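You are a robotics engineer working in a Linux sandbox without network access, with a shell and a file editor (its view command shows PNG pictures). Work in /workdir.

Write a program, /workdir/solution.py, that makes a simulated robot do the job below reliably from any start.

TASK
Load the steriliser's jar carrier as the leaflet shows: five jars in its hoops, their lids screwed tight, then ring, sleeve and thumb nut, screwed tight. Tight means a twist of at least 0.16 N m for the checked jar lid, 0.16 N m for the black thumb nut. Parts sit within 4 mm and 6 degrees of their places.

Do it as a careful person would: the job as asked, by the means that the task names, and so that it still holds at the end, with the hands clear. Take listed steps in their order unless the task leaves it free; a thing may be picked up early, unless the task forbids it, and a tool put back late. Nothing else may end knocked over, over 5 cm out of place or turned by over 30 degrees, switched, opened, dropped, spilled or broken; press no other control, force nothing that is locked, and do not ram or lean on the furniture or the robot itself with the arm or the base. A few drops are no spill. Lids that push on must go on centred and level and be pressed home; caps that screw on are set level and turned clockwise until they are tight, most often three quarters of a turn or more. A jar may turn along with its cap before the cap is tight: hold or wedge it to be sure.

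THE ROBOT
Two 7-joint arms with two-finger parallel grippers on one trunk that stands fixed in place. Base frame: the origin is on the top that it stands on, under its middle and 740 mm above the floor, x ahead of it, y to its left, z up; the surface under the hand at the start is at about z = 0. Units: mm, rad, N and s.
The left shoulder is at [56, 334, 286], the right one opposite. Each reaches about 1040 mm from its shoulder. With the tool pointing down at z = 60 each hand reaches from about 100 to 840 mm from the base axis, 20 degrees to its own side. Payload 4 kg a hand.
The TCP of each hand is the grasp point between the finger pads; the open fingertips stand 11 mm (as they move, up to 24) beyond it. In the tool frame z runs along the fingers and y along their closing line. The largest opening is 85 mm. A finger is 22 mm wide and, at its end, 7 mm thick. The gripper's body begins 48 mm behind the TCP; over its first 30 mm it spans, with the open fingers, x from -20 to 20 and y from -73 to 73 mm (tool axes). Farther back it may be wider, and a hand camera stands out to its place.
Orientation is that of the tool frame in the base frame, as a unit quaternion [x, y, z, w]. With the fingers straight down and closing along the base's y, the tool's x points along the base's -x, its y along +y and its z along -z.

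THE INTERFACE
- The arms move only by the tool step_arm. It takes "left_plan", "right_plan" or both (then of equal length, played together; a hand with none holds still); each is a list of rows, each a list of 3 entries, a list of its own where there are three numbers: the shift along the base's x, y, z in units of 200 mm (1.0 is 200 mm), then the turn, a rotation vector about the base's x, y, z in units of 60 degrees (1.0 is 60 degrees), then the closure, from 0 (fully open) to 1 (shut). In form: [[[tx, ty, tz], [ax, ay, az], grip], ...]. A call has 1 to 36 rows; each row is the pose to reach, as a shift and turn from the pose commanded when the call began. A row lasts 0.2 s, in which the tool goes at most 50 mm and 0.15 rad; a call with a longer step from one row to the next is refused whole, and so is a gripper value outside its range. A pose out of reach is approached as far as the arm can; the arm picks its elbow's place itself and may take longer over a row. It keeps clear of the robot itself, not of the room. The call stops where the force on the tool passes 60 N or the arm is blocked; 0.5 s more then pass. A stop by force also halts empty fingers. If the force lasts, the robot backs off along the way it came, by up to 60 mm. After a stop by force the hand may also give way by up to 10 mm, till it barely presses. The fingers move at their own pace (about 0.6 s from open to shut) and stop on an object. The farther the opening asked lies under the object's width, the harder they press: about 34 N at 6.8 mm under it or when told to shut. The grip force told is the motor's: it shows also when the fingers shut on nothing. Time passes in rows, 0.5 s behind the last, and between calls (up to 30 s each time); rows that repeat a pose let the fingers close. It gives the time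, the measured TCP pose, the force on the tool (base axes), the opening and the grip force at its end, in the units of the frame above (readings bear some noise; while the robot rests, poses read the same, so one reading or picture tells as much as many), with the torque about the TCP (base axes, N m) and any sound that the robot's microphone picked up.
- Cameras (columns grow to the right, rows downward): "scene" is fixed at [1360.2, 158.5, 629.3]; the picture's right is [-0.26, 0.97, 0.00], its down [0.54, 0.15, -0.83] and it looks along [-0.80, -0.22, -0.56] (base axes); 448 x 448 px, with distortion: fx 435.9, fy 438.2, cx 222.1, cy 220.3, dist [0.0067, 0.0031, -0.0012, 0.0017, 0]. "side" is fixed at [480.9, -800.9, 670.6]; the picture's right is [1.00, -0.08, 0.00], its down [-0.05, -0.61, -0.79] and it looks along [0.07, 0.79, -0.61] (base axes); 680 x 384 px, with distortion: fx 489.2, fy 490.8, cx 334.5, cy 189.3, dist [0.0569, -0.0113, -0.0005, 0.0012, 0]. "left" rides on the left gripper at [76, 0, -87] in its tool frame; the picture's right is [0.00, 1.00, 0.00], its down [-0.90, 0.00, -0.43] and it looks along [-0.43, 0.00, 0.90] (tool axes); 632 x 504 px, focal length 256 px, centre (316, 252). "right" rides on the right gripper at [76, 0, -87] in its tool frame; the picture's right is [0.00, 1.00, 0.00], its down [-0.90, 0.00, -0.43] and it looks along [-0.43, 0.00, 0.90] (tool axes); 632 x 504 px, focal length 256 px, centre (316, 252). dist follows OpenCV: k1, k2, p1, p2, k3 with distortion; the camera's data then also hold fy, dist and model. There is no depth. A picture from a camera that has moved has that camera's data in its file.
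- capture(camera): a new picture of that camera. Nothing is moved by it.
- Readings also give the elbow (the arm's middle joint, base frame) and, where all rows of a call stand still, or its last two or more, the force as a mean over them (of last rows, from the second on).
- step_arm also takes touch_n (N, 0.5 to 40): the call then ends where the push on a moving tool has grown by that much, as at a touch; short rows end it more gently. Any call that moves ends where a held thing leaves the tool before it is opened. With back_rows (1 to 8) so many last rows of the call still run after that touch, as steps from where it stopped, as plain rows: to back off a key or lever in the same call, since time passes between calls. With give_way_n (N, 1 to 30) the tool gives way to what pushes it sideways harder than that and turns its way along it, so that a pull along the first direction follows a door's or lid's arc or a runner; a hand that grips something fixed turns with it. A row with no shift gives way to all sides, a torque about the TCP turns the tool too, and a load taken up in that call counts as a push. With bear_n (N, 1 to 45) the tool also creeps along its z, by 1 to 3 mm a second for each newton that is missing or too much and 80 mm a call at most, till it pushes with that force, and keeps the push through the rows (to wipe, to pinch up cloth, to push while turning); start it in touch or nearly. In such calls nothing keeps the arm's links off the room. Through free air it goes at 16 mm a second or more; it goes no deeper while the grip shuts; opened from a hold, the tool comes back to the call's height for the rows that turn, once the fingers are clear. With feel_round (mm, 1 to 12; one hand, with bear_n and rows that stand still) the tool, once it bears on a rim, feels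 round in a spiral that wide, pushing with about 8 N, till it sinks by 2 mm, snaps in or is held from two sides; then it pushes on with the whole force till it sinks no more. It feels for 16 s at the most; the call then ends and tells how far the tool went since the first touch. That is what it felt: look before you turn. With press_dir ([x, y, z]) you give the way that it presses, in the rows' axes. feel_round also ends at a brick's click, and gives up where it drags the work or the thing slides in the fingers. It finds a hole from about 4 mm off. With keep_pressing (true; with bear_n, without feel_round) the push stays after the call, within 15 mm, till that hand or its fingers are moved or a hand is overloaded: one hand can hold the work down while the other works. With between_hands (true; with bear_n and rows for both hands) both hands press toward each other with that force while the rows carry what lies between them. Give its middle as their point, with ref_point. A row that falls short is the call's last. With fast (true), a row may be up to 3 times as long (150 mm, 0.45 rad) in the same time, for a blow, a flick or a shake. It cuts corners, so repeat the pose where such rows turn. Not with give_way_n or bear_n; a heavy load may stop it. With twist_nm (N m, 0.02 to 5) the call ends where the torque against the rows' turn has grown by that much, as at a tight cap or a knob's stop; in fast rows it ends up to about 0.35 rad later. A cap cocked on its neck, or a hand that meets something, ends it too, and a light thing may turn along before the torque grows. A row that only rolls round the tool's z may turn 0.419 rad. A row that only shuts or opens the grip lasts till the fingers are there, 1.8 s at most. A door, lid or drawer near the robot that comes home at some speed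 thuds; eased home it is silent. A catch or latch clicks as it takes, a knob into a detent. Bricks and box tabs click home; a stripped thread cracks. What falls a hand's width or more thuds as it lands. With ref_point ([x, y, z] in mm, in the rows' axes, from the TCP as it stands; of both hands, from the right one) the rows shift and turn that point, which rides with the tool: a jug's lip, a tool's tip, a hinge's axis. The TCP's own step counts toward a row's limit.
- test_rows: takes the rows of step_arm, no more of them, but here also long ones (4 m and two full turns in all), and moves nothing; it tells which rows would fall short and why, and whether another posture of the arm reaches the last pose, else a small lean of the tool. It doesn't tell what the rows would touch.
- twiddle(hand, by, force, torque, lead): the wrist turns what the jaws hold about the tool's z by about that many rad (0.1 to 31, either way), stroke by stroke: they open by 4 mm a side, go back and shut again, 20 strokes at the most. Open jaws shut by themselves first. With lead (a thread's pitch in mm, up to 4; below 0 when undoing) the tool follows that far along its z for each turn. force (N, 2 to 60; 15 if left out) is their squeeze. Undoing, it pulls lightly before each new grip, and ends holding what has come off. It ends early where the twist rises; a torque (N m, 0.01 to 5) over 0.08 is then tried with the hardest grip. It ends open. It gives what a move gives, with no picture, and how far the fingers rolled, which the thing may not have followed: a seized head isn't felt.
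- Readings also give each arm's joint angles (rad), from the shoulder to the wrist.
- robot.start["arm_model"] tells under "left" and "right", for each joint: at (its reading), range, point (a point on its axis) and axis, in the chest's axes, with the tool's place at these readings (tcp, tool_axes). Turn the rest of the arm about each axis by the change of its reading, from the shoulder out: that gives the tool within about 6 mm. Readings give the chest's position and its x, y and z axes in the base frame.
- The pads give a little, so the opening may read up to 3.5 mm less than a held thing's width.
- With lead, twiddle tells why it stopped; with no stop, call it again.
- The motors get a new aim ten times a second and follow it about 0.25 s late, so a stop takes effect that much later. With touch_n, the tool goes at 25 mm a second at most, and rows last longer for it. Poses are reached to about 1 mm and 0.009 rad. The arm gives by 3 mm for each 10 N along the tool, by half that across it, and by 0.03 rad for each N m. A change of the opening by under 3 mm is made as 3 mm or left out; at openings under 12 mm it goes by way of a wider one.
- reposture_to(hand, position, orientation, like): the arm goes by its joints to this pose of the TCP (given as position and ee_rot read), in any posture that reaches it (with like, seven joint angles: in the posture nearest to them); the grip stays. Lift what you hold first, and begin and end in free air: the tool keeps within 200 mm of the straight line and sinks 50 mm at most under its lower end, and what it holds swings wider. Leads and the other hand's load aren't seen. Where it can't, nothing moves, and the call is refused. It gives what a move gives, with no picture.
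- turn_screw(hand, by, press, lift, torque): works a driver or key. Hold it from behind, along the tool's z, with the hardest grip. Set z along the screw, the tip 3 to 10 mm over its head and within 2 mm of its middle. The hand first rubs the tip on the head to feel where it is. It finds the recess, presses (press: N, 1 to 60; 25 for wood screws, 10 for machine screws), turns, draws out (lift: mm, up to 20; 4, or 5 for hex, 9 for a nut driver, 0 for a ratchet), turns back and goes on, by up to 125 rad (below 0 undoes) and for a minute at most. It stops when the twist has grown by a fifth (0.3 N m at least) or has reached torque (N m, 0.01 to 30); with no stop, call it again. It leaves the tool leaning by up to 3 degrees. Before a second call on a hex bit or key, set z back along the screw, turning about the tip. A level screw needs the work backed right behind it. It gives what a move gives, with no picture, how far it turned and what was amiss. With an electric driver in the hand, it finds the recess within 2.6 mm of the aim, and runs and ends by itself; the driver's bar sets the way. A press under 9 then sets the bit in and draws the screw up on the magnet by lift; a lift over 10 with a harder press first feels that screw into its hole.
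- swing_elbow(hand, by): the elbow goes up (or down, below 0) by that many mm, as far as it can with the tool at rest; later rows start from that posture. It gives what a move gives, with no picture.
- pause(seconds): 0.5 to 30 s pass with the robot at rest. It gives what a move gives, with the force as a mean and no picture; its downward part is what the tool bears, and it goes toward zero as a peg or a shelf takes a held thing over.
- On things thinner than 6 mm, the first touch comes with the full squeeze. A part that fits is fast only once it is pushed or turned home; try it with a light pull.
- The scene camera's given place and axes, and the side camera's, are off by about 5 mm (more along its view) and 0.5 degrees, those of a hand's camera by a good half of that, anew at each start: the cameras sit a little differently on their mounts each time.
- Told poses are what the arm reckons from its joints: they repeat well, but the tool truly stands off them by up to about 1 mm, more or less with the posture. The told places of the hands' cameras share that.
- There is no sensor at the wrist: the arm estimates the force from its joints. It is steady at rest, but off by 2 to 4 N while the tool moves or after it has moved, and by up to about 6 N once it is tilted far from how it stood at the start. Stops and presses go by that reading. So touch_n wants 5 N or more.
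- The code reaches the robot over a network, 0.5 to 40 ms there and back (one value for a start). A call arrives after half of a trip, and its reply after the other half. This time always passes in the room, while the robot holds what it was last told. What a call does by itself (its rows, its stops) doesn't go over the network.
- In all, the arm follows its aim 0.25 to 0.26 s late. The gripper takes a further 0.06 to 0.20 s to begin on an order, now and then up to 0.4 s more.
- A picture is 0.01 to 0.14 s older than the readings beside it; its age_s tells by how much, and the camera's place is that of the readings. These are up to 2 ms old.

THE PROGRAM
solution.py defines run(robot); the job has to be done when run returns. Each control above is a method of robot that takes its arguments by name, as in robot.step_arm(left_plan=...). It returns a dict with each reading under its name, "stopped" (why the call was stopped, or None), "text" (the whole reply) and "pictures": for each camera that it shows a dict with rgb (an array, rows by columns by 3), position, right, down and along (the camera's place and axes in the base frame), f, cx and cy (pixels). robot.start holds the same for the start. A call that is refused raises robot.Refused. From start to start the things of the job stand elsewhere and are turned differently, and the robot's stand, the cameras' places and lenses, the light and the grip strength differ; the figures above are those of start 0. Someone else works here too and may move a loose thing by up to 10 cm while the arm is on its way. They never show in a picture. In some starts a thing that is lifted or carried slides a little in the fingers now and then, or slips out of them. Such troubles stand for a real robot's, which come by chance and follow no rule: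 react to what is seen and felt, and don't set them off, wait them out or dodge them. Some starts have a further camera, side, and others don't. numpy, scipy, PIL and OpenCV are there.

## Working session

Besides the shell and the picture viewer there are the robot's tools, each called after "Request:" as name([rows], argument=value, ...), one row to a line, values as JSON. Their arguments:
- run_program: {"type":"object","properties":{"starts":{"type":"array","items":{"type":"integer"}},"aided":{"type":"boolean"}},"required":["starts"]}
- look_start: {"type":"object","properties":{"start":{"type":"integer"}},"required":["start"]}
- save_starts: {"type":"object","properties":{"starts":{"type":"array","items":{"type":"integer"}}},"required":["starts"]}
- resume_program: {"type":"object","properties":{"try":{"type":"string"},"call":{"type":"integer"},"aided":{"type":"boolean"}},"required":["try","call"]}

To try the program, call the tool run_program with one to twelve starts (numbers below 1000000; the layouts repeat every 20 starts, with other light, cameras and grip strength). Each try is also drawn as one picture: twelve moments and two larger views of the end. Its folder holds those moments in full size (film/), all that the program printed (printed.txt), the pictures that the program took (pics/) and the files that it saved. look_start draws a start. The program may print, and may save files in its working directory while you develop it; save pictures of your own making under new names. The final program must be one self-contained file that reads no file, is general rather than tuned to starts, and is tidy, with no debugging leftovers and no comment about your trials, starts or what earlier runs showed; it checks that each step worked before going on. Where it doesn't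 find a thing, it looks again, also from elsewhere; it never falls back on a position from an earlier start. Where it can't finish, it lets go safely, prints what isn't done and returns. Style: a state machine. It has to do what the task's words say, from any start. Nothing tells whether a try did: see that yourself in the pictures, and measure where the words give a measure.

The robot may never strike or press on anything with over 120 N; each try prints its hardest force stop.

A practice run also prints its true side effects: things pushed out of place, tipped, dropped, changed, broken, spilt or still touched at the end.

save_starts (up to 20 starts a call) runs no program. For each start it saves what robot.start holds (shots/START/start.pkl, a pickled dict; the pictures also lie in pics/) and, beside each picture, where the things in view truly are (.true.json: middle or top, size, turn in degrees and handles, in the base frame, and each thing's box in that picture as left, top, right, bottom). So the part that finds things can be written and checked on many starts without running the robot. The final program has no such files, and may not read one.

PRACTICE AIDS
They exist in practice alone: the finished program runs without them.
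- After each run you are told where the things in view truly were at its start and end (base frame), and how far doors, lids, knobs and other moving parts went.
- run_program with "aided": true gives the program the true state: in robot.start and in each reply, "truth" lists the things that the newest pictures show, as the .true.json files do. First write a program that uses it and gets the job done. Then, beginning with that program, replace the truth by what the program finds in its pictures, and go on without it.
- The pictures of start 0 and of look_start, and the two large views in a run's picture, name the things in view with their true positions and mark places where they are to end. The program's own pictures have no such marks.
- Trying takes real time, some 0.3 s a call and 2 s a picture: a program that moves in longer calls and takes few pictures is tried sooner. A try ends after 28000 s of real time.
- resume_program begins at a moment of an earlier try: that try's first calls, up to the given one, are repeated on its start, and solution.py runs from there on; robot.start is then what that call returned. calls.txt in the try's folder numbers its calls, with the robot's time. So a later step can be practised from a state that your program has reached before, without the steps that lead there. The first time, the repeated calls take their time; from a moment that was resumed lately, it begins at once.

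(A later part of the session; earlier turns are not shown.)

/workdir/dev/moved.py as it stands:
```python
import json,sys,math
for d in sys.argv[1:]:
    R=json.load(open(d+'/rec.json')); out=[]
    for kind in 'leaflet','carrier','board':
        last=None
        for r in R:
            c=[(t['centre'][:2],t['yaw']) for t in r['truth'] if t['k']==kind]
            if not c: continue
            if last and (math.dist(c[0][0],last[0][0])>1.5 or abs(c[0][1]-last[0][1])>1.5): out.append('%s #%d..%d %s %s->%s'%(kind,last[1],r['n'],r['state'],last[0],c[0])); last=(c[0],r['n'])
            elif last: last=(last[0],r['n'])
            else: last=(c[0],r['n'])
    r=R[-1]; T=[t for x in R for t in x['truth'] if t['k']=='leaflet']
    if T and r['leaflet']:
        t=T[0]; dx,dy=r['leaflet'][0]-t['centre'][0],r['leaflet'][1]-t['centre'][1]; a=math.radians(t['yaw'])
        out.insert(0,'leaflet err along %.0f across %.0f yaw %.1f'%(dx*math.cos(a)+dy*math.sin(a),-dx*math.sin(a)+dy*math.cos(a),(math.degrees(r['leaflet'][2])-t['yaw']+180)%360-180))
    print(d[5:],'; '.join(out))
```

Request:
run_program(starts=[63,64,65,67,72,74,75,76,78,79], aided=true)

```text
start 63: the program ran to its end; ended at 1463 s after 742 calls; force stops 0; side effects: none; picture: runs/028_start63/film.png
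truly, at the start (base frame, mm): jar carrier middle [502.0, 23.0, 92.0], turned 44.0 degrees; small rillettes jar middle [412.0, -325.0, 45.0], turned -163.0 degrees; small rillettes jar middle [456.0, -231.0, 45.0], turned 47.0 degrees; small rillettes jar middle [524.0, -186.0, 45.0], turned 44.0 degrees; small rillettes jar middle [339.0, -238.0, 45.0], turned 98.0 degrees; small rillettes jar middle [408.0, -130.0, 45.0], turned -45.0 degrees; clamping ring middle [640.0, 185.0, 23.0], turned 40.0 degrees; wooden sleeve middle [731.0, 328.0, 20.0], turned 69.0 degrees; checked jar lid middle [592.0, -127.0, 17.0], turned 44.0 degrees; checked jar lid middle [678.0, -84.0, 17.0], turned -43.0 degrees; checked jar lid middle [714.0, -8.0, 17.0], turned 44.0 degrees; checked jar lid middle [751.0, 75.0, 17.0], turned -10.0 degrees; checked jar lid middle [826.0, 137.0, 17.0], turned 77.0 degrees; black thumb nut middle [857.0, 235.0, 9.0], turned 121.0 degrees; leaflet middle [324.0, 233.0, 133.0], turned 40.0 degrees; jar board middle [527.0, -2.0, 13.0], turned 44.0 degrees
truly, at the end (base frame, mm): jar carrier middle [503.0, 23.0, 92.0], turned 44.0 degrees; small rillettes jar middle [512.0, -43.0, 53.0], turned 132.0 degrees; small rillettes jar middle [444.0, -5.0, 53.0], turned -5.0 degrees; small rillettes jar middle [532.0, 82.0, 53.0], turned -84.0 degrees; small rillettes jar middle [569.0, 12.0, 53.0], turned 90.0 degrees; small rillettes jar middle [457.0, 71.0, 53.0], turned -159.0 degrees; clamping ring middle [504.0, 23.0, 99.0], turned 46.0 degrees; wooden sleeve middle [503.0, 23.0, 130.0], turned 23.0 degrees; checked jar lid middle [444.0, -5.0, 83.0], turned 60.0 degrees; checked jar lid middle [512.0, -43.0, 83.0], turned -7.0 degrees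; checked jar lid middle [457.0, 71.0, 83.0], turned 135.0 degrees; checked jar lid middle [569.0, 12.0, 83.0], turned 22.0 degrees; checked jar lid middle [532.0, 82.0, 83.0], turned -59.0 degrees; black thumb nut middle [503.0, 23.0, 160.0], turned 123.0 degrees; cheese mill presser middle [229.0, 760.0, 352.0], slid to -0.0 (shut 0.0, open 38.0); cheese mill lid middle [214.0, 775.0, 383.0], turned to -0.0 degrees (shut 0.0, open 100.0)
truly, parts that move: cheese mill presser slides from 0 (shut) to 38 (open) mm: -0 at the start, -0 to -0 on the way, -0 at the end; cheese mill lid turns from 0 (shut) to 100 (open) degrees: -0 at the start, -0 to -0 on the way, -0 at the end
screw_lid: the right hand did not get where it was sent (None)
fetch: the left fingers did not close on the lid
insert: the carrier is not found
The carrier is loaded.

start 64: the program ran to its end; ended at 1351 s after 711 calls; force stops 0; side effects: none; picture: runs/028_start64/film.png
truly, at the start (base frame, mm): jar carrier middle [463.0, -10.0, 92.0], turned 45.0 degrees; small rillettes jar middle [331.0, -325.0, 45.0], turned 69.0 degrees; small rillettes jar middle [413.0, -284.0, 45.0], turned -54.0 degrees; small rillettes jar middle [489.0, -201.0, 45.0], turned 34.0 degrees; small rillettes jar middle [274.0, -228.0, 45.0], turned -51.0 degrees; small rillettes jar middle [281.0, -128.0, 45.0], turned 136.0 degrees; clamping ring middle [633.0, 110.0, 23.0], turned 45.0 degrees; wooden sleeve middle [779.0, 207.0, 20.0], turned 64.0 degrees; checked jar lid middle [555.0, -159.0, 17.0], turned 45.0 degrees; checked jar lid middle [615.0, -99.0, 17.0], turned 45.0 degrees; checked jar lid middle [681.0, -65.0, 17.0], turned -122.0 degrees; checked jar lid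 middle [752.0, 9.0, 17.0], turned -33.0 degrees; checked jar lid middle [680.0, 308.0, 5.0], turned 138.0 degrees; black thumb nut middle [795.0, 96.0, 21.0], turned 130.0 degrees; leaflet middle [242.0, 193.0, 133.0], turned 44.0 degrees; jar board middle [488.0, -35.0, 13.0], turned 45.0 degrees
truly, at the end (base frame, mm): jar carrier middle [463.0, -10.0, 92.0], turned 45.0 degrees; small rillettes jar middle [475.0, -75.0, 53.0], turned -41.0 degrees; small rillettes jar middle [492.0, 49.0, 53.0], turned -167.0 degrees; small rillettes jar middle [417.0, 37.0, 53.0], turned -2.0 degrees; small rillettes jar middle [528.0, -19.0, 53.0], turned -120.0 degrees; small rillettes jar middle [405.0, -41.0, 53.0], turned -23.0 degrees; clamping ring middle [464.0, -10.0, 99.0], turned 44.0 degrees; wooden sleeve middle [463.0, -10.0, 130.0], turned 53.0 degrees; checked jar lid middle [405.0, -41.0, 83.0], turned 133.0 degrees; checked jar lid middle [475.0, -75.0, 83.0], turned 169.0 degrees; checked jar lid middle [417.0, 37.0, 83.0], turned 34.0 degrees; checked jar lid middle [528.0, -19.0, 83.0], turned 118.0 degrees; checked jar lid middle [492.0, 49.0, 83.0], turned -130.0 degrees; black thumb nut middle [463.0, -10.0, 160.0], turned 130.0 degrees
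insert: the carrier is not found
carry: the left hand did not get where it was sent (stopped in row 4 (left hand): the held thing left the tool; the commanded pose is now the measured one)
The carrier is loaded.

start 65: the program ran to its end; ended at 1114 s after 569 calls; force stops 0; side effects: none; picture: runs/028_start65/film.png
truly, at the start (base frame, mm): jar carrier middle [431.0, -47.0, 92.0], turned 46.0 degrees; small rillettes jar middle [314.0, -392.0, 45.0], turned 50.0 degrees; small rillettes jar middle [398.0, -316.0, 45.0], turned 46.0 degrees; small rillettes jar middle [356.0, -232.0, 45.0], turned 24.0 degrees; small rillettes jar middle [253.0, -162.0, 45.0], turned -73.0 degrees; small rillettes jar middle [246.0, -332.0, 45.0], turned 107.0 degrees; clamping ring middle [600.0, 75.0, 23.0], turned 46.0 degrees; wooden sleeve middle [677.0, 218.0, 20.0], turned 78.0 degrees; checked jar lid middle [554.0, -203.0, 17.0], turned 125.0 degrees; checked jar lid middle [584.0, -134.0, 17.0], turned 46.0 degrees; checked jar lid middle [643.0, -73.0, 17.0], turned 46.0 degrees; checked jar lid middle [703.0, -13.0, 17.0], turned 46.0 degrees; checked jar lid middle [762.0, 48.0, 17.0], turned 46.0 degrees; black thumb nut middle [819.0, 110.0, 9.0], turned 12.0 degrees; leaflet middle [247.0, 192.0, 133.0], turned 52.0 degrees; jar board middle [456.0, -72.0, 13.0], turned 46.0 degrees
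truly, at the end (base frame, mm): jar carrier middle [431.0, -47.0, 92.0], turned 45.0 degrees; small rillettes jar middle [498.0, -56.0, 53.0], turned -56.0 degrees; small rillettes jar middle [372.0, -77.0, 53.0], turned -98.0 degrees; small rillettes jar middle [384.0, 1.0, 53.0], turned -7.0 degrees; small rillettes jar middle [461.0, 13.0, 53.0], turned -44.0 degrees; small rillettes jar middle [443.0, -111.0, 53.0], turned 25.0 degrees; clamping ring middle [600.0, 75.0, 23.0], turned 46.0 degrees; wooden sleeve middle [677.0, 218.0, 20.0], turned 78.0 degrees; checked jar lid middle [372.0, -77.0, 83.0], turned -149.0 degrees; checked jar lid middle [390.0, -39.0, 46.0], turned -22.0 degrees; checked jar lid middle [443.0, -111.0, 83.0], turned 176.0 degrees; checked jar lid middle [384.0, 1.0, 83.0], turned -169.0 degrees; checked jar lid middle [498.0, -56.0, 83.0], turned 152.0 degrees; black thumb nut middle [819.0, 110.0, 9.0], turned 12.0 degrees; cheese mill middle [143.0, 688.0, 245.0], turned -135.0 degrees; cheese dish middle [81.0, 626.0, 140.0], turned -135.0 degrees
screw_lid: the right fingers did not close on the lid
screw_lid: the right hand did not get where it was sent (None)
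survey: the carrier is not found
Not done: 1 lid not fitted, 1 ring not fitted, 1 sleeve not fitted, 1 nut not fitted, lid not tight, lid not tight, lid not tight, lid not tight

start 67: the program ran to its end; ended at 1131 s after 645 calls; force stops 0; side effects: none; picture: runs/028_start67/film.png
truly, at the start (base frame, mm): jar carrier middle [463.0, -11.0, 92.0], turned 45.0 degrees; small rillettes jar middle [343.0, -364.0, 45.0], turned 72.0 degrees; small rillettes jar middle [267.0, -211.0, 45.0], turned 147.0 degrees; small rillettes jar middle [505.0, -215.0, 45.0], turned -145.0 degrees; small rillettes jar middle [312.0, -135.0, 45.0], turned -13.0 degrees; small rillettes jar middle [412.0, -249.0, 45.0], turned -69.0 degrees; clamping ring middle [633.0, 110.0, 23.0], turned 45.0 degrees; wooden sleeve middle [762.0, 223.0, 20.0], turned -63.0 degrees; checked jar lid middle [555.0, -159.0, 17.0], turned 45.0 degrees; checked jar lid middle [615.0, -99.0, 17.0], turned 45.0 degrees; checked jar lid middle [675.0, -39.0, 17.0], turned 45.0 degrees; checked jar lid middle [528.0, 168.0, 17.0], turned -132.0 degrees; checked jar lid middle [668.0, 248.0, 17.0], turned -156.0 degrees; black thumb nut middle [813.0, 168.0, 9.0], turned 6.0 degrees; leaflet middle [266.0, 196.0, 133.0], turned 44.0 degrees; jar board middle [488.0, -35.0, 13.0], turned 45.0 degrees
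truly, at the end (base frame, mm): jar carrier middle [464.0, -11.0, 92.0], turned 45.0 degrees; small rillettes jar middle [530.0, -20.0, 53.0], turned -7.0 degrees; small rillettes jar middle [475.0, -76.0, 53.0], turned 157.0 degrees; small rillettes jar middle [493.0, 48.0, 53.0], turned 74.0 degrees; small rillettes jar middle [418.0, 35.0, 53.0], turned -96.0 degrees; small rillettes jar middle [406.0, -40.0, 53.0], turned -105.0 degrees; clamping ring middle [464.0, -10.0, 99.0], turned 45.0 degrees; wooden sleeve middle [707.0, 249.0, 17.0], turned -43.0 degrees; checked jar lid middle [406.0, -40.0, 83.0], turned 64.0 degrees; checked jar lid middle [475.0, -76.0, 83.0], turned 110.0 degrees; checked jar lid middle [530.0, -20.0, 83.0], turned 140.0 degrees; checked jar lid middle [418.0, 35.0, 83.0], turned -10.0 degrees; checked jar lid middle [493.0, 48.0, 83.0], turned -168.0 degrees; black thumb nut middle [813.0, 168.0, 9.0], turned 6.0 degrees; cheese mill presser middle [194.0, 725.0, 352.0], slid to -0.0 (shut 0.0, open 38.0); cheese mill lid middle [179.0, 740.0, 383.0], turned to -0.0 degrees (shut 0.0, open 100.0)
truly, parts that move: cheese mill presser slides from 0 (shut) to 38 (open) mm: -0 at the start, -0 to -0 on the way, -0 at the end; cheese mill lid turns from 0 (shut) to 100 (open) degrees: -0 at the start, -0 to -0 on the way, -0 at the end
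screw_lid: the right hand did not get where it was sent (None)
carry: the left hand did not get where it was sent (stopped in row 6 (left hand): the held thing left the tool; the commanded pose is now the measured one)
Not done: 1 sleeve not fitted, 1 nut not fitted

start 72: the program ran to its end; ended at 1282 s after 652 calls; force stops 0; side effects: none; picture: runs/028_start72/film.png
truly, at the start (base frame, mm): jar carrier middle [485.0, -130.0, 92.0], turned 90.0 degrees; small rillettes jar middle [580.0, -457.0, 45.0], turned 60.0 degrees; small rillettes jar middle [650.0, -345.0, 45.0], turned 90.0 degrees; small rillettes jar middle [678.0, -254.0, 45.0], turned 85.0 degrees; small rillettes jar middle [478.0, -415.0, 45.0], turned -53.0 degrees; small rillettes jar middle [528.0, -314.0, 45.0], turned 91.0 degrees; clamping ring middle [450.0, 139.0, 23.0], turned 84.0 degrees; wooden sleeve middle [609.0, 236.0, 20.0], turned 75.0 degrees; checked jar lid middle [672.0, -170.0, 17.0], turned -66.0 degrees; checked jar lid middle [697.0, -75.0, 15.0], turned 7.0 degrees; checked jar lid middle [655.0, 0.0, 17.0], turned 90.0 degrees; checked jar lid middle [622.0, 94.0, 17.0], turned 77.0 degrees; checked jar lid middle [612.0, 301.0, 5.0], turned -134.0 degrees; black thumb nut middle [682.0, 197.0, 21.0], turned -17.0 degrees; jar board middle [520.0, -130.0, 13.0], turned 90.0 degrees; leaflet middle [208.0, -2.0, 133.0], turned 96.0 degrees
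truly, at the end (base frame, mm): jar carrier middle [522.0, -128.0, 92.0], turned 94.0 degrees; small rillettes jar middle [579.0, -164.0, 53.0], turned -7.0 degrees; small rillettes jar middle [507.0, -193.0, 53.0], turned 89.0 degrees; small rillettes jar middle [497.0, -67.0, 53.0], turned -47.0 degrees; small rillettes jar middle [572.0, -86.0, 53.0], turned 148.0 degrees; small rillettes jar middle [456.0, -132.0, 53.0], turned -51.0 degrees; clamping ring middle [522.0, -128.0, 99.0], turned 94.0 degrees; wooden sleeve middle [521.0, -128.0, 130.0], turned 65.0 degrees; checked jar lid middle [456.0, -132.0, 83.0], turned -19.0 degrees; checked jar lid middle [579.0, -164.0, 83.0], turned -82.0 degrees; checked jar lid middle [507.0, -193.0, 83.0], turned -156.0 degrees; checked jar lid middle [497.0, -67.0, 83.0], turned -170.0 degrees; checked jar lid middle [572.0, -86.0, 83.0], turned -60.0 degrees; black thumb nut middle [522.0, -128.0, 160.0], turned -15.0 degrees
screw_lid: the right hand did not get where it was sent (None)
The carrier is loaded.

start 74: the program ran to its end; ended at 1229 s after 622 calls; force stops 0; side effects: none; picture: runs/028_start74/film.png
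truly, at the start (base frame, mm): jar carrier middle [463.0, -11.0, 92.0], turned 45.0 degrees; small rillettes jar middle [290.0, -154.0, 45.0], turned -124.0 degrees; small rillettes jar middle [316.0, -313.0, 45.0], turned 142.0 degrees; small rillettes jar middle [354.0, -384.0, 45.0], turned -47.0 degrees; small rillettes jar middle [267.0, -258.0, 45.0], turned -125.0 degrees; small rillettes jar middle [356.0, -107.0, 45.0], turned 45.0 degrees; clamping ring middle [633.0, 110.0, 23.0], turned 45.0 degrees; wooden sleeve middle [771.0, 194.0, 20.0], turned 40.0 degrees; checked jar lid middle [555.0, -159.0, 17.0], turned 45.0 degrees; checked jar lid middle [615.0, -99.0, 17.0], turned 45.0 degrees; checked jar lid middle [692.0, -65.0, 17.0], turned 126.0 degrees; checked jar lid middle [735.0, 21.0, 17.0], turned 45.0 degrees; checked jar lid middle [695.0, 320.0, 5.0], turned -134.0 degrees; black thumb nut middle [842.0, 187.0, 9.0], turned -166.0 degrees; leaflet middle [259.0, 225.0, 133.0], turned 53.0 degrees; jar board middle [488.0, -35.0, 13.0], turned 45.0 degrees
truly, at the end (base frame, mm): jar carrier middle [463.0, -11.0, 92.0], turned 45.0 degrees; small rillettes jar middle [494.0, 49.0, 53.0], turned 164.0 degrees; small rillettes jar middle [405.0, -42.0, 53.0], turned -33.0 degrees; small rillettes jar middle [530.0, -21.0, 53.0], turned 154.0 degrees; small rillettes jar middle [475.0, -76.0, 53.0], turned 134.0 degrees; small rillettes jar middle [418.0, 37.0, 53.0], turned -53.0 degrees; clamping ring middle [464.0, -11.0, 99.0], turned 44.0 degrees; wooden sleeve middle [464.0, -11.0, 130.0], turned 8.0 degrees; checked jar lid middle [405.0, -42.0, 83.0], turned 15.0 degrees; checked jar lid middle [475.0, -76.0, 83.0], turned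 12.0 degrees; checked jar lid middle [530.0, -21.0, 83.0], turned -129.0 degrees; checked jar lid middle [418.0, 37.0, 83.0], turned -178.0 degrees; checked jar lid middle [494.0, 49.0, 83.0], turned -32.0 degrees; black thumb nut middle [463.0, -11.0, 160.0], turned -178.0 degrees; cheese mill presser middle [194.0, 725.0, 352.0], slid to -0.0 (shut 0.0, open 38.0); cheese mill lid middle [179.0, 740.0, 383.0], turned to -0.0 degrees (shut 0.0, open 100.0)
truly, parts that move: cheese mill presser slides from 0 (shut) to 38 (open) mm: -0 at the start, -0 to -0 on the way, -0 at the end; cheese mill lid turns from 0 (shut) to 100 (open) degrees: -0 at the start, -0 to -0 on the way, -0 at the end
The carrier is loaded.

start 75: the program ran to its end; ended at 1370 s after 686 calls; force stops 0; side effects: none; picture: runs/028_start75/film.png
truly, at the start (base frame, mm): jar carrier middle [487.0, -123.0, 92.0], turned 90.0 degrees; small rillettes jar middle [590.0, -361.0, 45.0], turned 91.0 degrees; small rillettes jar middle [677.0, -294.0, 45.0], turned -117.0 degrees; small rillettes jar middle [552.0, -287.0, 45.0], turned -173.0 degrees; small rillettes jar middle [461.0, -337.0, 45.0], turned -103.0 degrees; small rillettes jar middle [489.0, -424.0, 45.0], turned 16.0 degrees; clamping ring middle [521.0, 83.0, 23.0], turned 90.0 degrees; wooden sleeve middle [693.0, 254.0, 20.0], turned -131.0 degrees; checked jar lid middle [695.0, -149.0, 17.0], turned 78.0 degrees; checked jar lid middle [695.0, -44.0, 16.0], turned 135.0 degrees; checked jar lid middle [396.0, 91.0, 17.0], turned 18.0 degrees; checked jar lid middle [660.0, 77.0, 17.0], turned 94.0 degrees; checked jar lid middle [461.0, 281.0, 5.0], turned -173.0 degrees; black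 thumb nut middle [614.0, 202.0, 21.0], turned -167.0 degrees; jar board middle [522.0, -123.0, 13.0], turned 90.0 degrees; leaflet middle [221.0, -43.0, 133.0], turned 89.0 degrees
truly, at the end (base frame, mm): jar carrier middle [521.0, -123.0, 92.0], turned 89.0 degrees; small rillettes jar middle [573.0, -83.0, 53.0], turned 95.0 degrees; small rillettes jar middle [499.0, -184.0, 53.0], turned 83.0 degrees; small rillettes jar middle [454.0, -123.0, 53.0], turned 6.0 degrees; small rillettes jar middle [500.0, -60.0, 53.0], turned -175.0 degrees; small rillettes jar middle [574.0, -162.0, 53.0], turned -85.0 degrees; clamping ring middle [521.0, -122.0, 99.0], turned 89.0 degrees; wooden sleeve middle [521.0, -122.0, 130.0], turned -111.0 degrees; checked jar lid middle [499.0, -184.0, 83.0], turned 61.0 degrees; checked jar lid middle [574.0, -162.0, 83.0], turned -29.0 degrees; checked jar lid middle [500.0, -60.0, 83.0], turned -14.0 degrees; checked jar lid middle [454.0, -123.0, 83.0], turned 134.0 degrees; checked jar lid middle [573.0, -83.0, 83.0], turned 170.0 degrees; black thumb nut middle [521.0, -123.0, 160.0], turned -164.0 degrees
fetch: the jar is no longer where it was
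screw_lid: the left fingers did not close on the lid
The carrier is loaded.

start 76: the program ran to its end; ended at 1479 s after 719 calls; force stops 0; side effects: none; picture: runs/028_start76/film.png
truly, at the start (base frame, mm): jar carrier middle [463.0, -11.0, 92.0], turned 45.0 degrees; small rillettes jar middle [257.0, -370.0, 27.0], turned -41.0 degrees; small rillettes jar middle [469.0, -291.0, 45.0], turned -46.0 degrees; small rillettes jar middle [317.0, -108.0, 45.0], turned -95.0 degrees; small rillettes jar middle [297.0, -212.0, 45.0], turned -152.0 degrees; small rillettes jar middle [395.0, -159.0, 45.0], turned 35.0 degrees; clamping ring middle [598.0, 223.0, 23.0], turned 141.0 degrees; wooden sleeve middle [798.0, 179.0, 20.0], turned 109.0 degrees; checked jar lid middle [555.0, -159.0, 17.0], turned 45.0 degrees; checked jar lid middle [583.0, -92.0, 17.0], turned 135.0 degrees; checked jar lid middle [691.0, 108.0, 17.0], turned 34.0 degrees; checked jar lid middle [735.0, 21.0, 17.0], turned 45.0 degrees; checked jar lid middle [756.0, 303.0, 5.0], turned -94.0 degrees; black thumb nut middle [823.0, 83.0, 21.0], turned 73.0 degrees; leaflet middle [293.0, 232.0, 133.0], turned 45.0 degrees; jar board middle [488.0, -35.0, 13.0], turned 45.0 degrees
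truly, at the end (base frame, mm): jar carrier middle [464.0, -10.0, 92.0], turned 45.0 degrees; small rillettes jar middle [475.0, -75.0, 53.0], turned -23.0 degrees; small rillettes jar middle [530.0, -20.0, 53.0], turned -147.0 degrees; small rillettes jar middle [494.0, 50.0, 53.0], turned 161.0 degrees; small rillettes jar middle [404.0, -39.0, 53.0], turned -159.0 degrees; small rillettes jar middle [418.0, 36.0, 53.0], turned -20.0 degrees; clamping ring middle [464.0, -9.0, 99.0], turned 118.0 degrees; wooden sleeve middle [464.0, -10.0, 130.0], turned 97.0 degrees; checked jar lid middle [475.0, -75.0, 83.0], turned 39.0 degrees; checked jar lid middle [404.0, -39.0, 83.0], turned 138.0 degrees; checked jar lid middle [494.0, 50.0, 83.0], turned 42.0 degrees; checked jar lid middle [418.0, 36.0, 83.0], turned 29.0 degrees; checked jar lid middle [530.0, -20.0, 83.0], turned -66.0 degrees; black thumb nut middle [464.0, -10.0, 160.0], turned 77.0 degrees; cheese mill middle [179.0, 723.0, 245.0], turned -135.0 degrees; cheese dish middle [117.0, 661.0, 140.0], turned -135.0 degrees
screw_lid: the right hand did not get where it was sent (None)
screw_lid: the left hand did not get where it was sent (None)
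hold_jar: reposture_to was refused: it found no way there; nothing moved
The carrier is loaded.

start 78: the program ran to its end; ended at 1469 s after 748 calls; force stops 0; side effects: none; picture: runs/028_start78/film.png
truly, at the start (base frame, mm): jar carrier middle [428.0, 25.0, 92.0], turned 45.0 degrees; small rillettes jar middle [244.0, -362.0, 27.0], turned 140.0 degrees; small rillettes jar middle [304.0, -78.0, 45.0], turned -38.0 degrees; small rillettes jar middle [279.0, -201.0, 45.0], turned 100.0 degrees; small rillettes jar middle [172.0, -291.0, 27.0], turned -45.0 degrees; small rillettes jar middle [444.0, -215.0, 45.0], turned 1.0 degrees; clamping ring middle [619.0, 173.0, 23.0], turned -33.0 degrees; wooden sleeve middle [718.0, 251.0, 20.0], turned -55.0 degrees; checked jar lid middle [520.0, -124.0, 17.0], turned 45.0 degrees; checked jar lid middle [580.0, -63.0, 17.0], turned 45.0 degrees; checked jar lid middle [640.0, -3.0, 17.0], turned 45.0 degrees; checked jar lid middle [728.0, 37.0, 17.0], turned -27.0 degrees; checked jar lid middle [760.0, 117.0, 17.0], turned 45.0 degrees; black thumb nut middle [800.0, 166.0, 9.0], turned 132.0 degrees; leaflet middle [212.0, 181.0, 133.0], turned 42.0 degrees; jar board middle [453.0, 0.0, 13.0], turned 45.0 degrees
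truly, at the end (base frame, mm): jar carrier middle [453.0, -3.0, 92.0], turned 43.0 degrees; small rillettes jar middle [519.0, -15.0, 53.0], turned 168.0 degrees; small rillettes jar middle [409.0, 46.0, 53.0], turned 170.0 degrees; small rillettes jar middle [485.0, 56.0, 53.0], turned 87.0 degrees; small rillettes jar middle [461.0, -68.0, 53.0], turned 28.0 degrees; small rillettes jar middle [393.0, -29.0, 53.0], turned -158.0 degrees; clamping ring middle [454.0, -3.0, 99.0], turned -29.0 degrees; wooden sleeve middle [453.0, -3.0, 130.0], turned -54.0 degrees; checked jar lid middle [393.0, -29.0, 83.0], turned 180.0 degrees; checked jar lid middle [461.0, -68.0, 83.0], turned 134.0 degrees; checked jar lid middle [409.0, 46.0, 83.0], turned 97.0 degrees; checked jar lid middle [485.0, 56.0, 83.0], turned 150.0 degrees; checked jar lid middle [519.0, -15.0, 83.0], turned 108.0 degrees; black thumb nut middle [453.0, -3.0, 160.0], turned 119.0 degrees; cheese mill middle [143.0, 759.0, 245.0], turned -135.0 degrees; nutcracker lever middle [288.0, 864.0, 286.0], turned to 0.0 degrees (shut 0.0, open 77.0)
truly, parts that move: nutcracker lever turns from 0 (shut) to 77 (open) degrees: 0 at the start, 0 to 0 on the way, 0 at the end
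screw_lid: the right hand did not get where it was sent (None)
screw_lid: the right hand did not get where it was sent (None)
The carrier is loaded.

start 79: the program ran to its end; ended at 1419 s after 692 calls; force stops 0; side effects: none; picture: runs/028_start79/film.png
truly, at the start (base frame, mm): jar carrier middle [463.0, -10.0, 92.0], turned 45.0 degrees; small rillettes jar middle [299.0, -326.0, 45.0], turned 14.0 degrees; small rillettes jar middle [442.0, -298.0, 45.0], turned -69.0 degrees; small rillettes jar middle [488.0, -219.0, 45.0], turned 45.0 degrees; small rillettes jar middle [296.0, -202.0, 45.0], turned 39.0 degrees; small rillettes jar middle [330.0, -88.0, 45.0], turned -122.0 degrees; clamping ring middle [564.0, 186.0, 23.0], turned 123.0 degrees; wooden sleeve middle [805.0, 211.0, 20.0], turned -27.0 degrees; checked jar lid middle [555.0, -159.0, 17.0], turned 45.0 degrees; checked jar lid middle [615.0, -99.0, 17.0], turned 45.0 degrees; checked jar lid middle [700.0, -74.0, 15.0], turned -12.0 degrees; checked jar lid middle [670.0, 26.0, 17.0], turned -166.0 degrees; checked jar lid middle [854.0, 88.0, 12.0], turned -162.0 degrees; black thumb nut middle [745.0, 248.0, 9.0], turned 113.0 degrees; leaflet middle [250.0, 206.0, 133.0], turned 35.0 degrees; jar board middle [488.0, -35.0, 13.0], turned 45.0 degrees
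truly, at the end (base frame, mm): jar carrier middle [462.0, -13.0, 92.0], turned 44.0 degrees; small rillettes jar middle [473.0, -79.0, 53.0], turned -135.0 degrees; small rillettes jar middle [529.0, -24.0, 53.0], turned -127.0 degrees; small rillettes jar middle [492.0, 45.0, 53.0], turned 34.0 degrees; small rillettes jar middle [402.0, -41.0, 53.0], turned 35.0 degrees; small rillettes jar middle [417.0, 35.0, 53.0], turned 174.0 degrees; clamping ring middle [463.0, -12.0, 99.0], turned 115.0 degrees; wooden sleeve middle [463.0, -13.0, 130.0], turned -38.0 degrees; checked jar lid middle [402.0, -41.0, 83.0], turned -162.0 degrees; checked jar lid middle [473.0, -79.0, 83.0], turned 25.0 degrees; checked jar lid middle [529.0, -24.0, 83.0], turned -44.0 degrees; checked jar lid middle [492.0, 45.0, 83.0], turned -65.0 degrees; checked jar lid middle [417.0, 35.0, 83.0], turned -37.0 degrees; black thumb nut middle [462.0, -13.0, 160.0], turned 97.0 degrees; cheese dish middle [116.0, 661.0, 140.0], turned -135.0 degrees; leaflet middle [250.0, 206.0, 133.0], turned 35.0 degrees
fetch: the right fingers did not close on the jar
screw_lid: the right hand did not get where it was sent (None)
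The carrier is loaded.
```

```bash
cd /workdir; du -sh runs/028_start63; mkdir -p v/data; for d in runs/028_*; do cp -rl $d v/data/ ; done; ls v/data; python3 dev/ins.py lid runs/028_start* 2>&1 | cut -c1-220; python3 dev/moved.py runs/028_start* | cut -c1-500
```

```text
80M	runs/028_start63
028_start63
028_start64
028_start65
028_start67
028_start72
028_start74
028_start75
028_start76
028_start78
028_start79
63 v0.93 t0/0 err 0.5 0.9 0.1 | z85.2(true 85.1)w52.3 > w52.3 w52.1 w52.1 w52.3 down111.9
63 v0.85 t0/0 err -0.5 1.0 0.2 | z89.4(true 89.2)w52.1 FEEL > w52.1TROUBLE screw_lid the right hand did not get where it 
63 v0.82 t0/0 err 0.8 -0.3 -0.1 | z85.5(true 85.6)w52.3 > w52.3 w52.1 w52.1 w52.3 down111.9
63 v0.84 t0/0 err 0.6 -0.2 0.3 | z85.4(true 85.1)w52.1 > w52.1 w52.1 w52.3 w52.1 down111.7
63 v0.89 t0/0 err 0.4 -0.4 -0.2 |TROUBLE insert the carrier is not found 
63 v0.91 t0/0 err 0.3 -0.2 -0.3 | z85.2(true 85.5)w51.1 > w51.1 w52.1 w52.3 w51.6 down111.7
64 v0.87 t0/0 err -0.7 -0.6 0.1 | z85.3(true 85.2)w52.4 > w52.4 w52.0 w52.0 w52.4 down111.6
64 v0.75 t0/0 err -0.5 1.0 0.3 | z85.4(true 85.1)w52.4 > w52.4 w51.6 w52.0 w52.4 down111.8
64 v0.94 t0/0 err -1.0 0.3 0.3 | z85.5(true 85.2)w51.2 > w51.2 w52.0 w52.4 w51.6 down111.7
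64 v0.94 t0/2 err -1.2 -0.5 -0.2 |TROUBLE insert the carrier is not found 
64 v0.95 t0/0 err -1.2 -0.5 0.1 | z85.0(true 84.9)w52.4 > w52.4 w52.0 w51.6 w52.0 down111.9
64 v0.75 t0/0 err -0.3 0.5 0.2 | z85.3(true 85.1)w52.4 > w52.4 w52.0 w52.0 w52.4 down111.7
65 v0.54 t2/0 err 1.0 4.3 -7.7 | z80.2(true 87.9)w52.5 >TROUBLE screw_lid the right fingers did not close on t
65 v0.57 t0/1 err 0.1 1.1 0.3 | z85.7(true 85.4)w51.9 > w51.9 w52.5 w51.9 w51.6 down112.0
65 v0.79 t0/0 err -0.4 1.5 0.2 | z85.3(true 85.1)w51.6 > w51.6 w51.9 w52.5 w51.9 down112.3
65 v0.90 t0/0 err -1.1 1.2 0.3 | z85.4(true 85.1)w52.5 > w52.5 w51.9 w51.3 w51.9 down112.3
65 v0.71 t0/0 err -0.5 -0.2 0.2 | z90.3(true 90.1)w51.3 FEEL > w51.3TROUBLE screw_lid the right hand did not get where it 
67 v0.85 t0/0 err -0.0 0.6 -0.2 | z84.9(true 85.1)w52.4 > w52.4 w52.0 w52.0 w52.0 down112.0
67 v0.57 t0/0 err -0.6 -0.2 -0.4 | z89.8(true 90.2)w52.4 FEEL > w52.4 w52.0 w51.6 w52.0 down111.9
67 v0.62 t0/0 err 0.8 0.6 -0.1 | z85.4(true 85.5)w52.0 > w52.0 w52.0 w52.4 w52.0 down111.3
67 v0.70 t0/0 err -0.7 -0.0 -0.1 | z89.2(true 89.3)w52.4 FEEL > w52.4TROUBLE screw_lid the right hand did not get where it 
67 v0.87 t0/0 err -0.2 0.8 0.0 | z85.3(true 85.3)w52.0 > w52.0 w52.4 w52.0 w52.0 down111.3
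72 v0.89 t0/0 err -0.1 0.5 0.1 | z87.1(true 87.0)w52.0 FEEL > w51.6TROUBLE screw_lid the right hand did not get where it 
72 v0.76 t0/0 err -0.8 0.7 -0.5 | z85.3(true 85.8)w52.4 > w52.4 w52.0 w52.0 w52.0 down111.6
72 v0.82 t0/0 err -0.5 -0.3 0.1 | z84.8(true 84.7)w52.0 > w52.0 w52.4 w52.0 w52.0 down111.9
72 v0.77 t0/0 err 0.4 -0.7 -4.0 | z81.6(true 85.6)w51.1 > w52.0 w52.0 w52.4 w52.0 down111.9
72 v0.83 t0/0 err -0.5 -0.2 -0.2 | z84.2(true 84.4)w52.0 > w52.0 w52.0 w52.4 w52.0 down111.8
74 v0.58 t0/0 err 0.2 0.5 -0.0 | z85.3(true 85.3)w52.4 > w52.4 w52.1 w51.7 w52.1 down112.5
74 v0.78 t0/0 err -0.2 1.2 0.4 | z85.6(true 85.2)w52.4 > w52.4 w52.1 w51.7 w52.1 down112.0
74 v0.88 t0/0 err -0.3 0.3 -0.8 | z85.0(true 85.8)w52.1 > w52.1 w52.1 w52.4 w52.1 down112.2
74 v1.01 t0/0 err 0.4 0.1 -0.2 | z85.4(true 85.6)w52.1 > w52.1 w52.1 w52.4 w51.7 down111.7
74 v0.95 t0/0 err 0.2 0.3 0.0 | z85.3(true 85.3)w51.7 > w51.7 w52.1 w52.4 w52.1 down112.3
75 v0.83 t0/0 err 0.9 -0.3 0.0 | z85.1(true 85.1)w52.4 > w52.4 w52.0 w51.2 w52.0 down112.1
75 v0.88 t0/0 err 0.6 -0.7 -0.1 | z85.0(true 85.1)w51.6 > w51.6 w51.6 w52.4 w52.0 down112.2
75 v0.91 t0/0 err 0.2 -0.1 -0.0 | z85.5(true 85.5)w52.0 > w52.0 w52.4 w52.0 w52.0 down112.3
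75 v0.61 t0/0 err -0.4 0.5 0.4 | z85.3(true 84.9)w52.0 > w52.0 w51.6 w52.4 w52.0 down111.6
75 v0.83 t0/0 err -0.6 -0.2 0.2 | z85.4(true 85.2)w52.4 > w52.4 w52.0 w51.6 w52.0 down111.5
76 v1.00 t0/0 err 0.6 -0.2 -0.4 | z85.5(true 85.9)w51.1 > w51.1 w52.1 w52.5 w52.1 down111.7
76 v0.76 t0/0 err -0.6 0.3 0.1 | z89.1(true 89.0)w52.5 FEEL > w52.5TROUBLE screw_lid the right hand did not get where it 
76 v0.87 t0/0 err -0.3 0.2 -0.1 | z88.8(true 88.9)w52.5 FEEL > w52.1TROUBLE screw_lid the left hand did not get where it w
76 v0.86 t0/0 err 0.2 -0.1 -0.2 | z85.1(true 85.3)w52.1 > w52.1 w51.4 w52.1 w52.5 down111.8
76 v0.74 t0/0 err 0.5 0.2 -0.1 | z85.2(true 85.3)w51.4 > w51.4 w52.1 w52.5 w52.1 down112.2
78 v0.58 t0/0 err 0.7 0.4 0.2 | z85.4(true 85.2)w52.5 > w52.5 w51.6 w51.9 w52.5 down112.5
78 v0.81 t0/0 err -0.1 0.7 -0.2 | z87.9(true 88.1)w52.5 FEEL >TROUBLE screw_lid the right hand did not get where it 
78 v0.80 t0/0 err -1.1 0.9 0.1 | z89.3(true 89.2)w51.6 FEEL > w51.6TROUBLE screw_lid the right hand did not get where it 
78 v0.89 t0/0 err 0.1 -0.9 0.2 | z85.0(true 84.8)w52.5 > w52.5 w51.9 w52.5 w51.6 down111.6
78 v0.79 t0/0 err 0.7 0.4 -0.5 | z84.8(true 85.3)w52.5 > w52.5 w51.9 w51.9 w52.5 down111.8
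79 v0.99 t0/0 err -0.4 -0.7 -0.2 | z88.6(true 88.8)w51.3 FEEL > w51.3 w52.1 w52.4 w52.1 down111.7
79 v0.80 t0/0 err 0.3 -0.5 -0.2 | z89.7(true 89.9)w51.3 FEEL > w51.3TROUBLE screw_lid the right hand did not get where it 
79 v0.85 t0/0 err 0.7 1.1 -0.1 | z85.3(true 85.4)w52.4 > w52.4 w51.7 w52.1 w52.4 down112.1
79 v0.93 t0/0 err 0.0 0.8 0.3 | z85.4(true 85.1)w51.7 > w51.7 w52.1 w52.4 w52.1 down112.1
79 v0.89 t0/0 err 0.5 0.8 0.1 | z85.3(true 85.2)w52.4 > w52.4 w52.1 w51.7 w52.1 down112.1
028_start63 leaflet err along 1 across -1 yaw -0.2
028_start64 leaflet err along 1 across 0 yaw 0.2
028_start65 leaflet err along 1 across 0 yaw 0.2
028_start67 leaflet err along 2 across -1 yaw -0.1
028_start72 leaflet err along -0 across -1 yaw 0.1; carrier #412..423 inspect ([485.0, -130.0], 90.0)->([521.0, -128.0], 94.0)
028_start74 leaflet err along 1 across -1 yaw 0.3
028_start75 leaflet err along 0 across 0 yaw 0.0; carrier #471..499 inspect ([487.0, -123.0], 90.0)->([521.0, -122.0], 89.0)
028_start76 leaflet err along -1 across -1 yaw 0.1
028_start78 leaflet err along 2 across -1 yaw 0.3; carrier #534..565 inspect ([428.0, 25.0], 45.0)->([453.0, -3.0], 43.0)
028_start79 leaflet err along 2 across -0 yaw -0.0; carrier #66..74 inspect ([463.0, -10.0], 45.0)->([462.0, -14.0], 44.0)
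```

```bash
cd /workdir; for d in 63 65 72; do echo == $d; grep -v "match_holes\|measure_fitted" runs/028_start$d/log.txt | grep -B14 "TROUBLE screw_lid" | cut -c1-230; done
```

```text
== 63
  443    #185 step r t319 [513.7 -40.2 121.4] yaw 135 tilt 0.0 Fz 0.5 Tz 0.11 w 52.1 26.6     
  443 STATE insert 
  444    #186 capture 46
  444   measure_held lid at (513.5, -40.0, 103.7), tilted 0 deg v0.85 d[0.0 0.0 0.0] err[-0.5 1.0 0.2] tilt0
  445    #187 step r t320 [513.8 -40.5 121.1] yaw 135 tilt 0.1 Fz 0.6 Tz 0.11 w 52.1 26.6     
  447    #188 step r t321 [513.0 -40.6 107.1] yaw 135 tilt 0.1 Fz 2.1 Tz 0.1 w 52.1 26.1 touch_n=6     stopped in row 5 (right hand): the force on the tool changed by as much as was asked
  494    #189 step r t339 [512.3 -46.4 103.6] yaw 136 tilt 1.4 Fz 8.0 Tz -0.03 w 52.1 26.6 bear_n=8 feel_round=5    Fxy [5.2 10.8] the right tool went since the first touch: [-0.7, -5.9, -3.1]
  494 STATE screw_lid 
  497    #190 step r t339 [510.9 -43.3 101.9] yaw 136 tilt 0.3 Fz 13.8 Tz -0.08 w 52.1 26.4 twist_nm=2    
  505    #191 step r t342 [512.3 -43.4 100.7] yaw 68 tilt 1.4 Fz 10.5 Tz 0.07 w 52.1 25.8 twist_nm=0.6    
  508    #192 step r t343 [512.3 -43.4 100.6] yaw 68 tilt 1.3 Fz 1.3 Tz 0.07 w 60.7 0.1 twist_nm=2    
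  509    #193 step r t344 [509.6 -48.3 96.0] yaw 67 tilt 1.8 Fz 2.6 Tz -0.12 w 60.7 0.1 twist_nm=2    
  512    #194 step r t346 [509.9 -47.8 96.0] yaw 136 tilt 1.7 Fz 3.1 Tz -0.02 w 61.2 2.1     
  517    #195 paus r t347 [509.6 -47.8 96.3] yaw 136 tilt 1.8 Fz 2.9 Tz -0.02 w 61.2 1.6 seconds=1.0    
  517 TROUBLE screw_lid the right hand did not get where it was sent (None) 
== 65
  365    #156 step r t281 [583.0 -132.9 34.9] yaw 105 tilt 0.1 Fz 1.2 Tz 0.1 w 65.1 0.1 touch_n=10    
  369    #157 step r t283 [582.9 -132.6 35.3] yaw 105 tilt 0.2 Fz 1.3 Tz 0.11 w 52.5 40.2 twist_nm=2    
  369 STATE carry 
  375    #158 step r t287 [371.4 -76.1 122.0] yaw 60 tilt 0.3 Fz 0.6 Tz 0.09 w 52.5 40.2     
  375 STATE insert 
  376    #159 capture 43
  376   measure_held lid at (372.0, -73.7, 96.3), tilted 2 deg v0.54 d[0.7 2.4 -7.7] err[1.0 4.3 -7.7] tilt0
  377    #160 step r t288 [369.4 -79.9 124.4] yaw 60 tilt 2.2 Fz -1.2 Tz 0.1 w 52.5 40.2     
  381    #161 step r t290 [370.2 -79.6 105.9] yaw 60 tilt 2.1 Fz -0.5 Tz 0.1 w 52.5 40.3 touch_n=6     stopped in row 5 (right hand): the force on the tool changed by as much as was asked
  381 STATE screw_lid 
  385    #162 step r t291 [370.3 -79.6 105.9] yaw 60 tilt 2.1 Fz -0.4 Tz 0.1 w 60.3 0.1 twist_nm=2    
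  386    #163 step r t292 [371.5 -76.6 103.4] yaw 60 tilt 0.2 Fz -0.9 Tz 0.1 w 60.3 0.1 twist_nm=2    
  386    #164 step r t293 [371.5 -76.7 103.6] yaw 60 tilt 0.1 Fz -0.7 Tz 0.1 w 60.3 0.0     
  389    #165 step r t294 [371.3 -76.8 103.7] yaw 60 tilt 0.2 Fz -0.7 Tz 0.11 w 46.8 18.7 twist_nm=2    
  389 TROUBLE screw_lid the right fingers did not close on the lid 
--
 1073    #432 step r t779 [495.4 -54.2 122.5] yaw -150 tilt 0.5 Fz 0.8 Tz 0.18 w 51.3 38.8     
 1073 STATE insert 
 1074    #433 capture 107
 1074   measure_held lid at (495.5, -54.2, 104.7), tilted 0 deg v0.71 d[0.0 0.0 0.0] err[-0.5 -0.2 0.2] tilt0
 1075    #434 step r t780 [495.5 -54.2 122.1] yaw -150 tilt 0.5 Fz 0.7 Tz 0.17 w 51.3 38.0     
 1078    #435 step r t781 [495.8 -54.0 108.1] yaw -150 tilt 0.3 Fz 1.2 Tz 0.16 w 51.3 38.0 touch_n=6     stopped in row 5 (right hand): the force on the tool changed by as much as was asked
 1141    #436 step r t798 [497.8 -56.7 103.1] yaw -149 tilt 0.4 Fz 9.5 Tz 0.13 w 51.3 37.9 bear_n=8 feel_round=5     the right tool went since the first touch: [1.7, -2.4, -4.3]
 1141 STATE screw_lid 
 1143    #437 step r t799 [497.2 -56.7 102.6] yaw -149 tilt 0.4 Fz 13.5 Tz 0.11 w 51.3 38.6 twist_nm=2    
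 1154    #438 step r t801 [497.6 -55.4 101.8] yaw 142 tilt 0.2 Fz 13.9 Tz 0.1 w 51.3 38.1 twist_nm=0.6    
 1157    #439 step r t803 [497.3 -55.5 101.8] yaw 142 tilt 0.2 Fz 0.6 Tz 0.06 w 60.0 0.1 twist_nm=2    
 1158    #440 step r t804 [496.2 -57.5 97.4] yaw 142 tilt 0.7 Fz 1.9 Tz 0.04 w 60.0 0.1 twist_nm=2    
 1159    #441 step r t805 [497.0 -58.0 97.2] yaw -150 tilt 0.7 Fz 0.0 Tz -0.02 w 60.0 0.2     
 1160    #442 paus r t807 [496.7 -57.4 97.3] yaw -149 tilt 0.7 Fz -0.2 Tz -0.01 w 60.0 0.1 seconds=1.0    
 1160 TROUBLE screw_lid the right hand did not get where it was sent (None) 
== 72
  339    #142 step r t262 [421.1 -128.4 122.2] yaw -150 tilt 0.1 Fz 0.5 Tz 0.15 w 52.4 22.4     
  339 STATE insert 
  339    #143 capture 41
  339   measure_held lid at (420.9, -128.5, 104.6), tilted 0 deg v0.89 d[0.0 0.0 0.0] err[-0.1 0.5 0.1] tilt0
  340    #144 step r t263 [421.0 -128.8 122.2] yaw -150 tilt 0.1 Fz 0.6 Tz 0.15 w 52.4 22.4     
  344    #145 step r t264 [420.5 -128.7 104.7] yaw -150 tilt 0.1 Fz 2.0 Tz 0.14 w 52.0 23.0 touch_n=6     stopped in row 6 (right hand): the force on the tool changed by as much as was asked
  403    #146 step r t282 [418.9 -127.4 100.3] yaw -149 tilt 0.5 Fz 7.7 Tz 0.09 w 51.6 21.1 bear_n=8 feel_round=5     the right tool went since the first touch: [-2.0, 0.8, -4.3]
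  403 STATE screw_lid 
  405    #147 step r t282 [420.3 -127.8 100.2] yaw -149 tilt 0.5 Fz 9.9 Tz 0.07 w 51.6 20.5 twist_nm=2    
  413    #148 step r t285 [420.4 -128.3 99.3] yaw 142 tilt 0.5 Fz 11.9 Tz 0.2 w 51.6 20.8 twist_nm=0.6    
  416    #149 step r t286 [420.3 -128.4 99.3] yaw 142 tilt 0.5 Fz 0.6 Tz 0.16 w 60.8 0.1 twist_nm=2    
  416    #150 step r t287 [421.7 -125.4 98.5] yaw 142 tilt 0.4 Fz 0.8 Tz 0.26 w 60.8 0.1 twist_nm=2    
  417    #151 step r t288 [422.6 -125.5 98.9] yaw -149 tilt 0.5 Fz 0.1 Tz 0.1 w 60.8 0.0     
  418    #152 paus r t290 [422.1 -125.4 98.5] yaw -149 tilt 0.3 Fz 0.4 Tz 0.22 w 60.8 0.1 seconds=1.0    
  418 TROUBLE screw_lid the right hand did not get where it was sent (None) 
```

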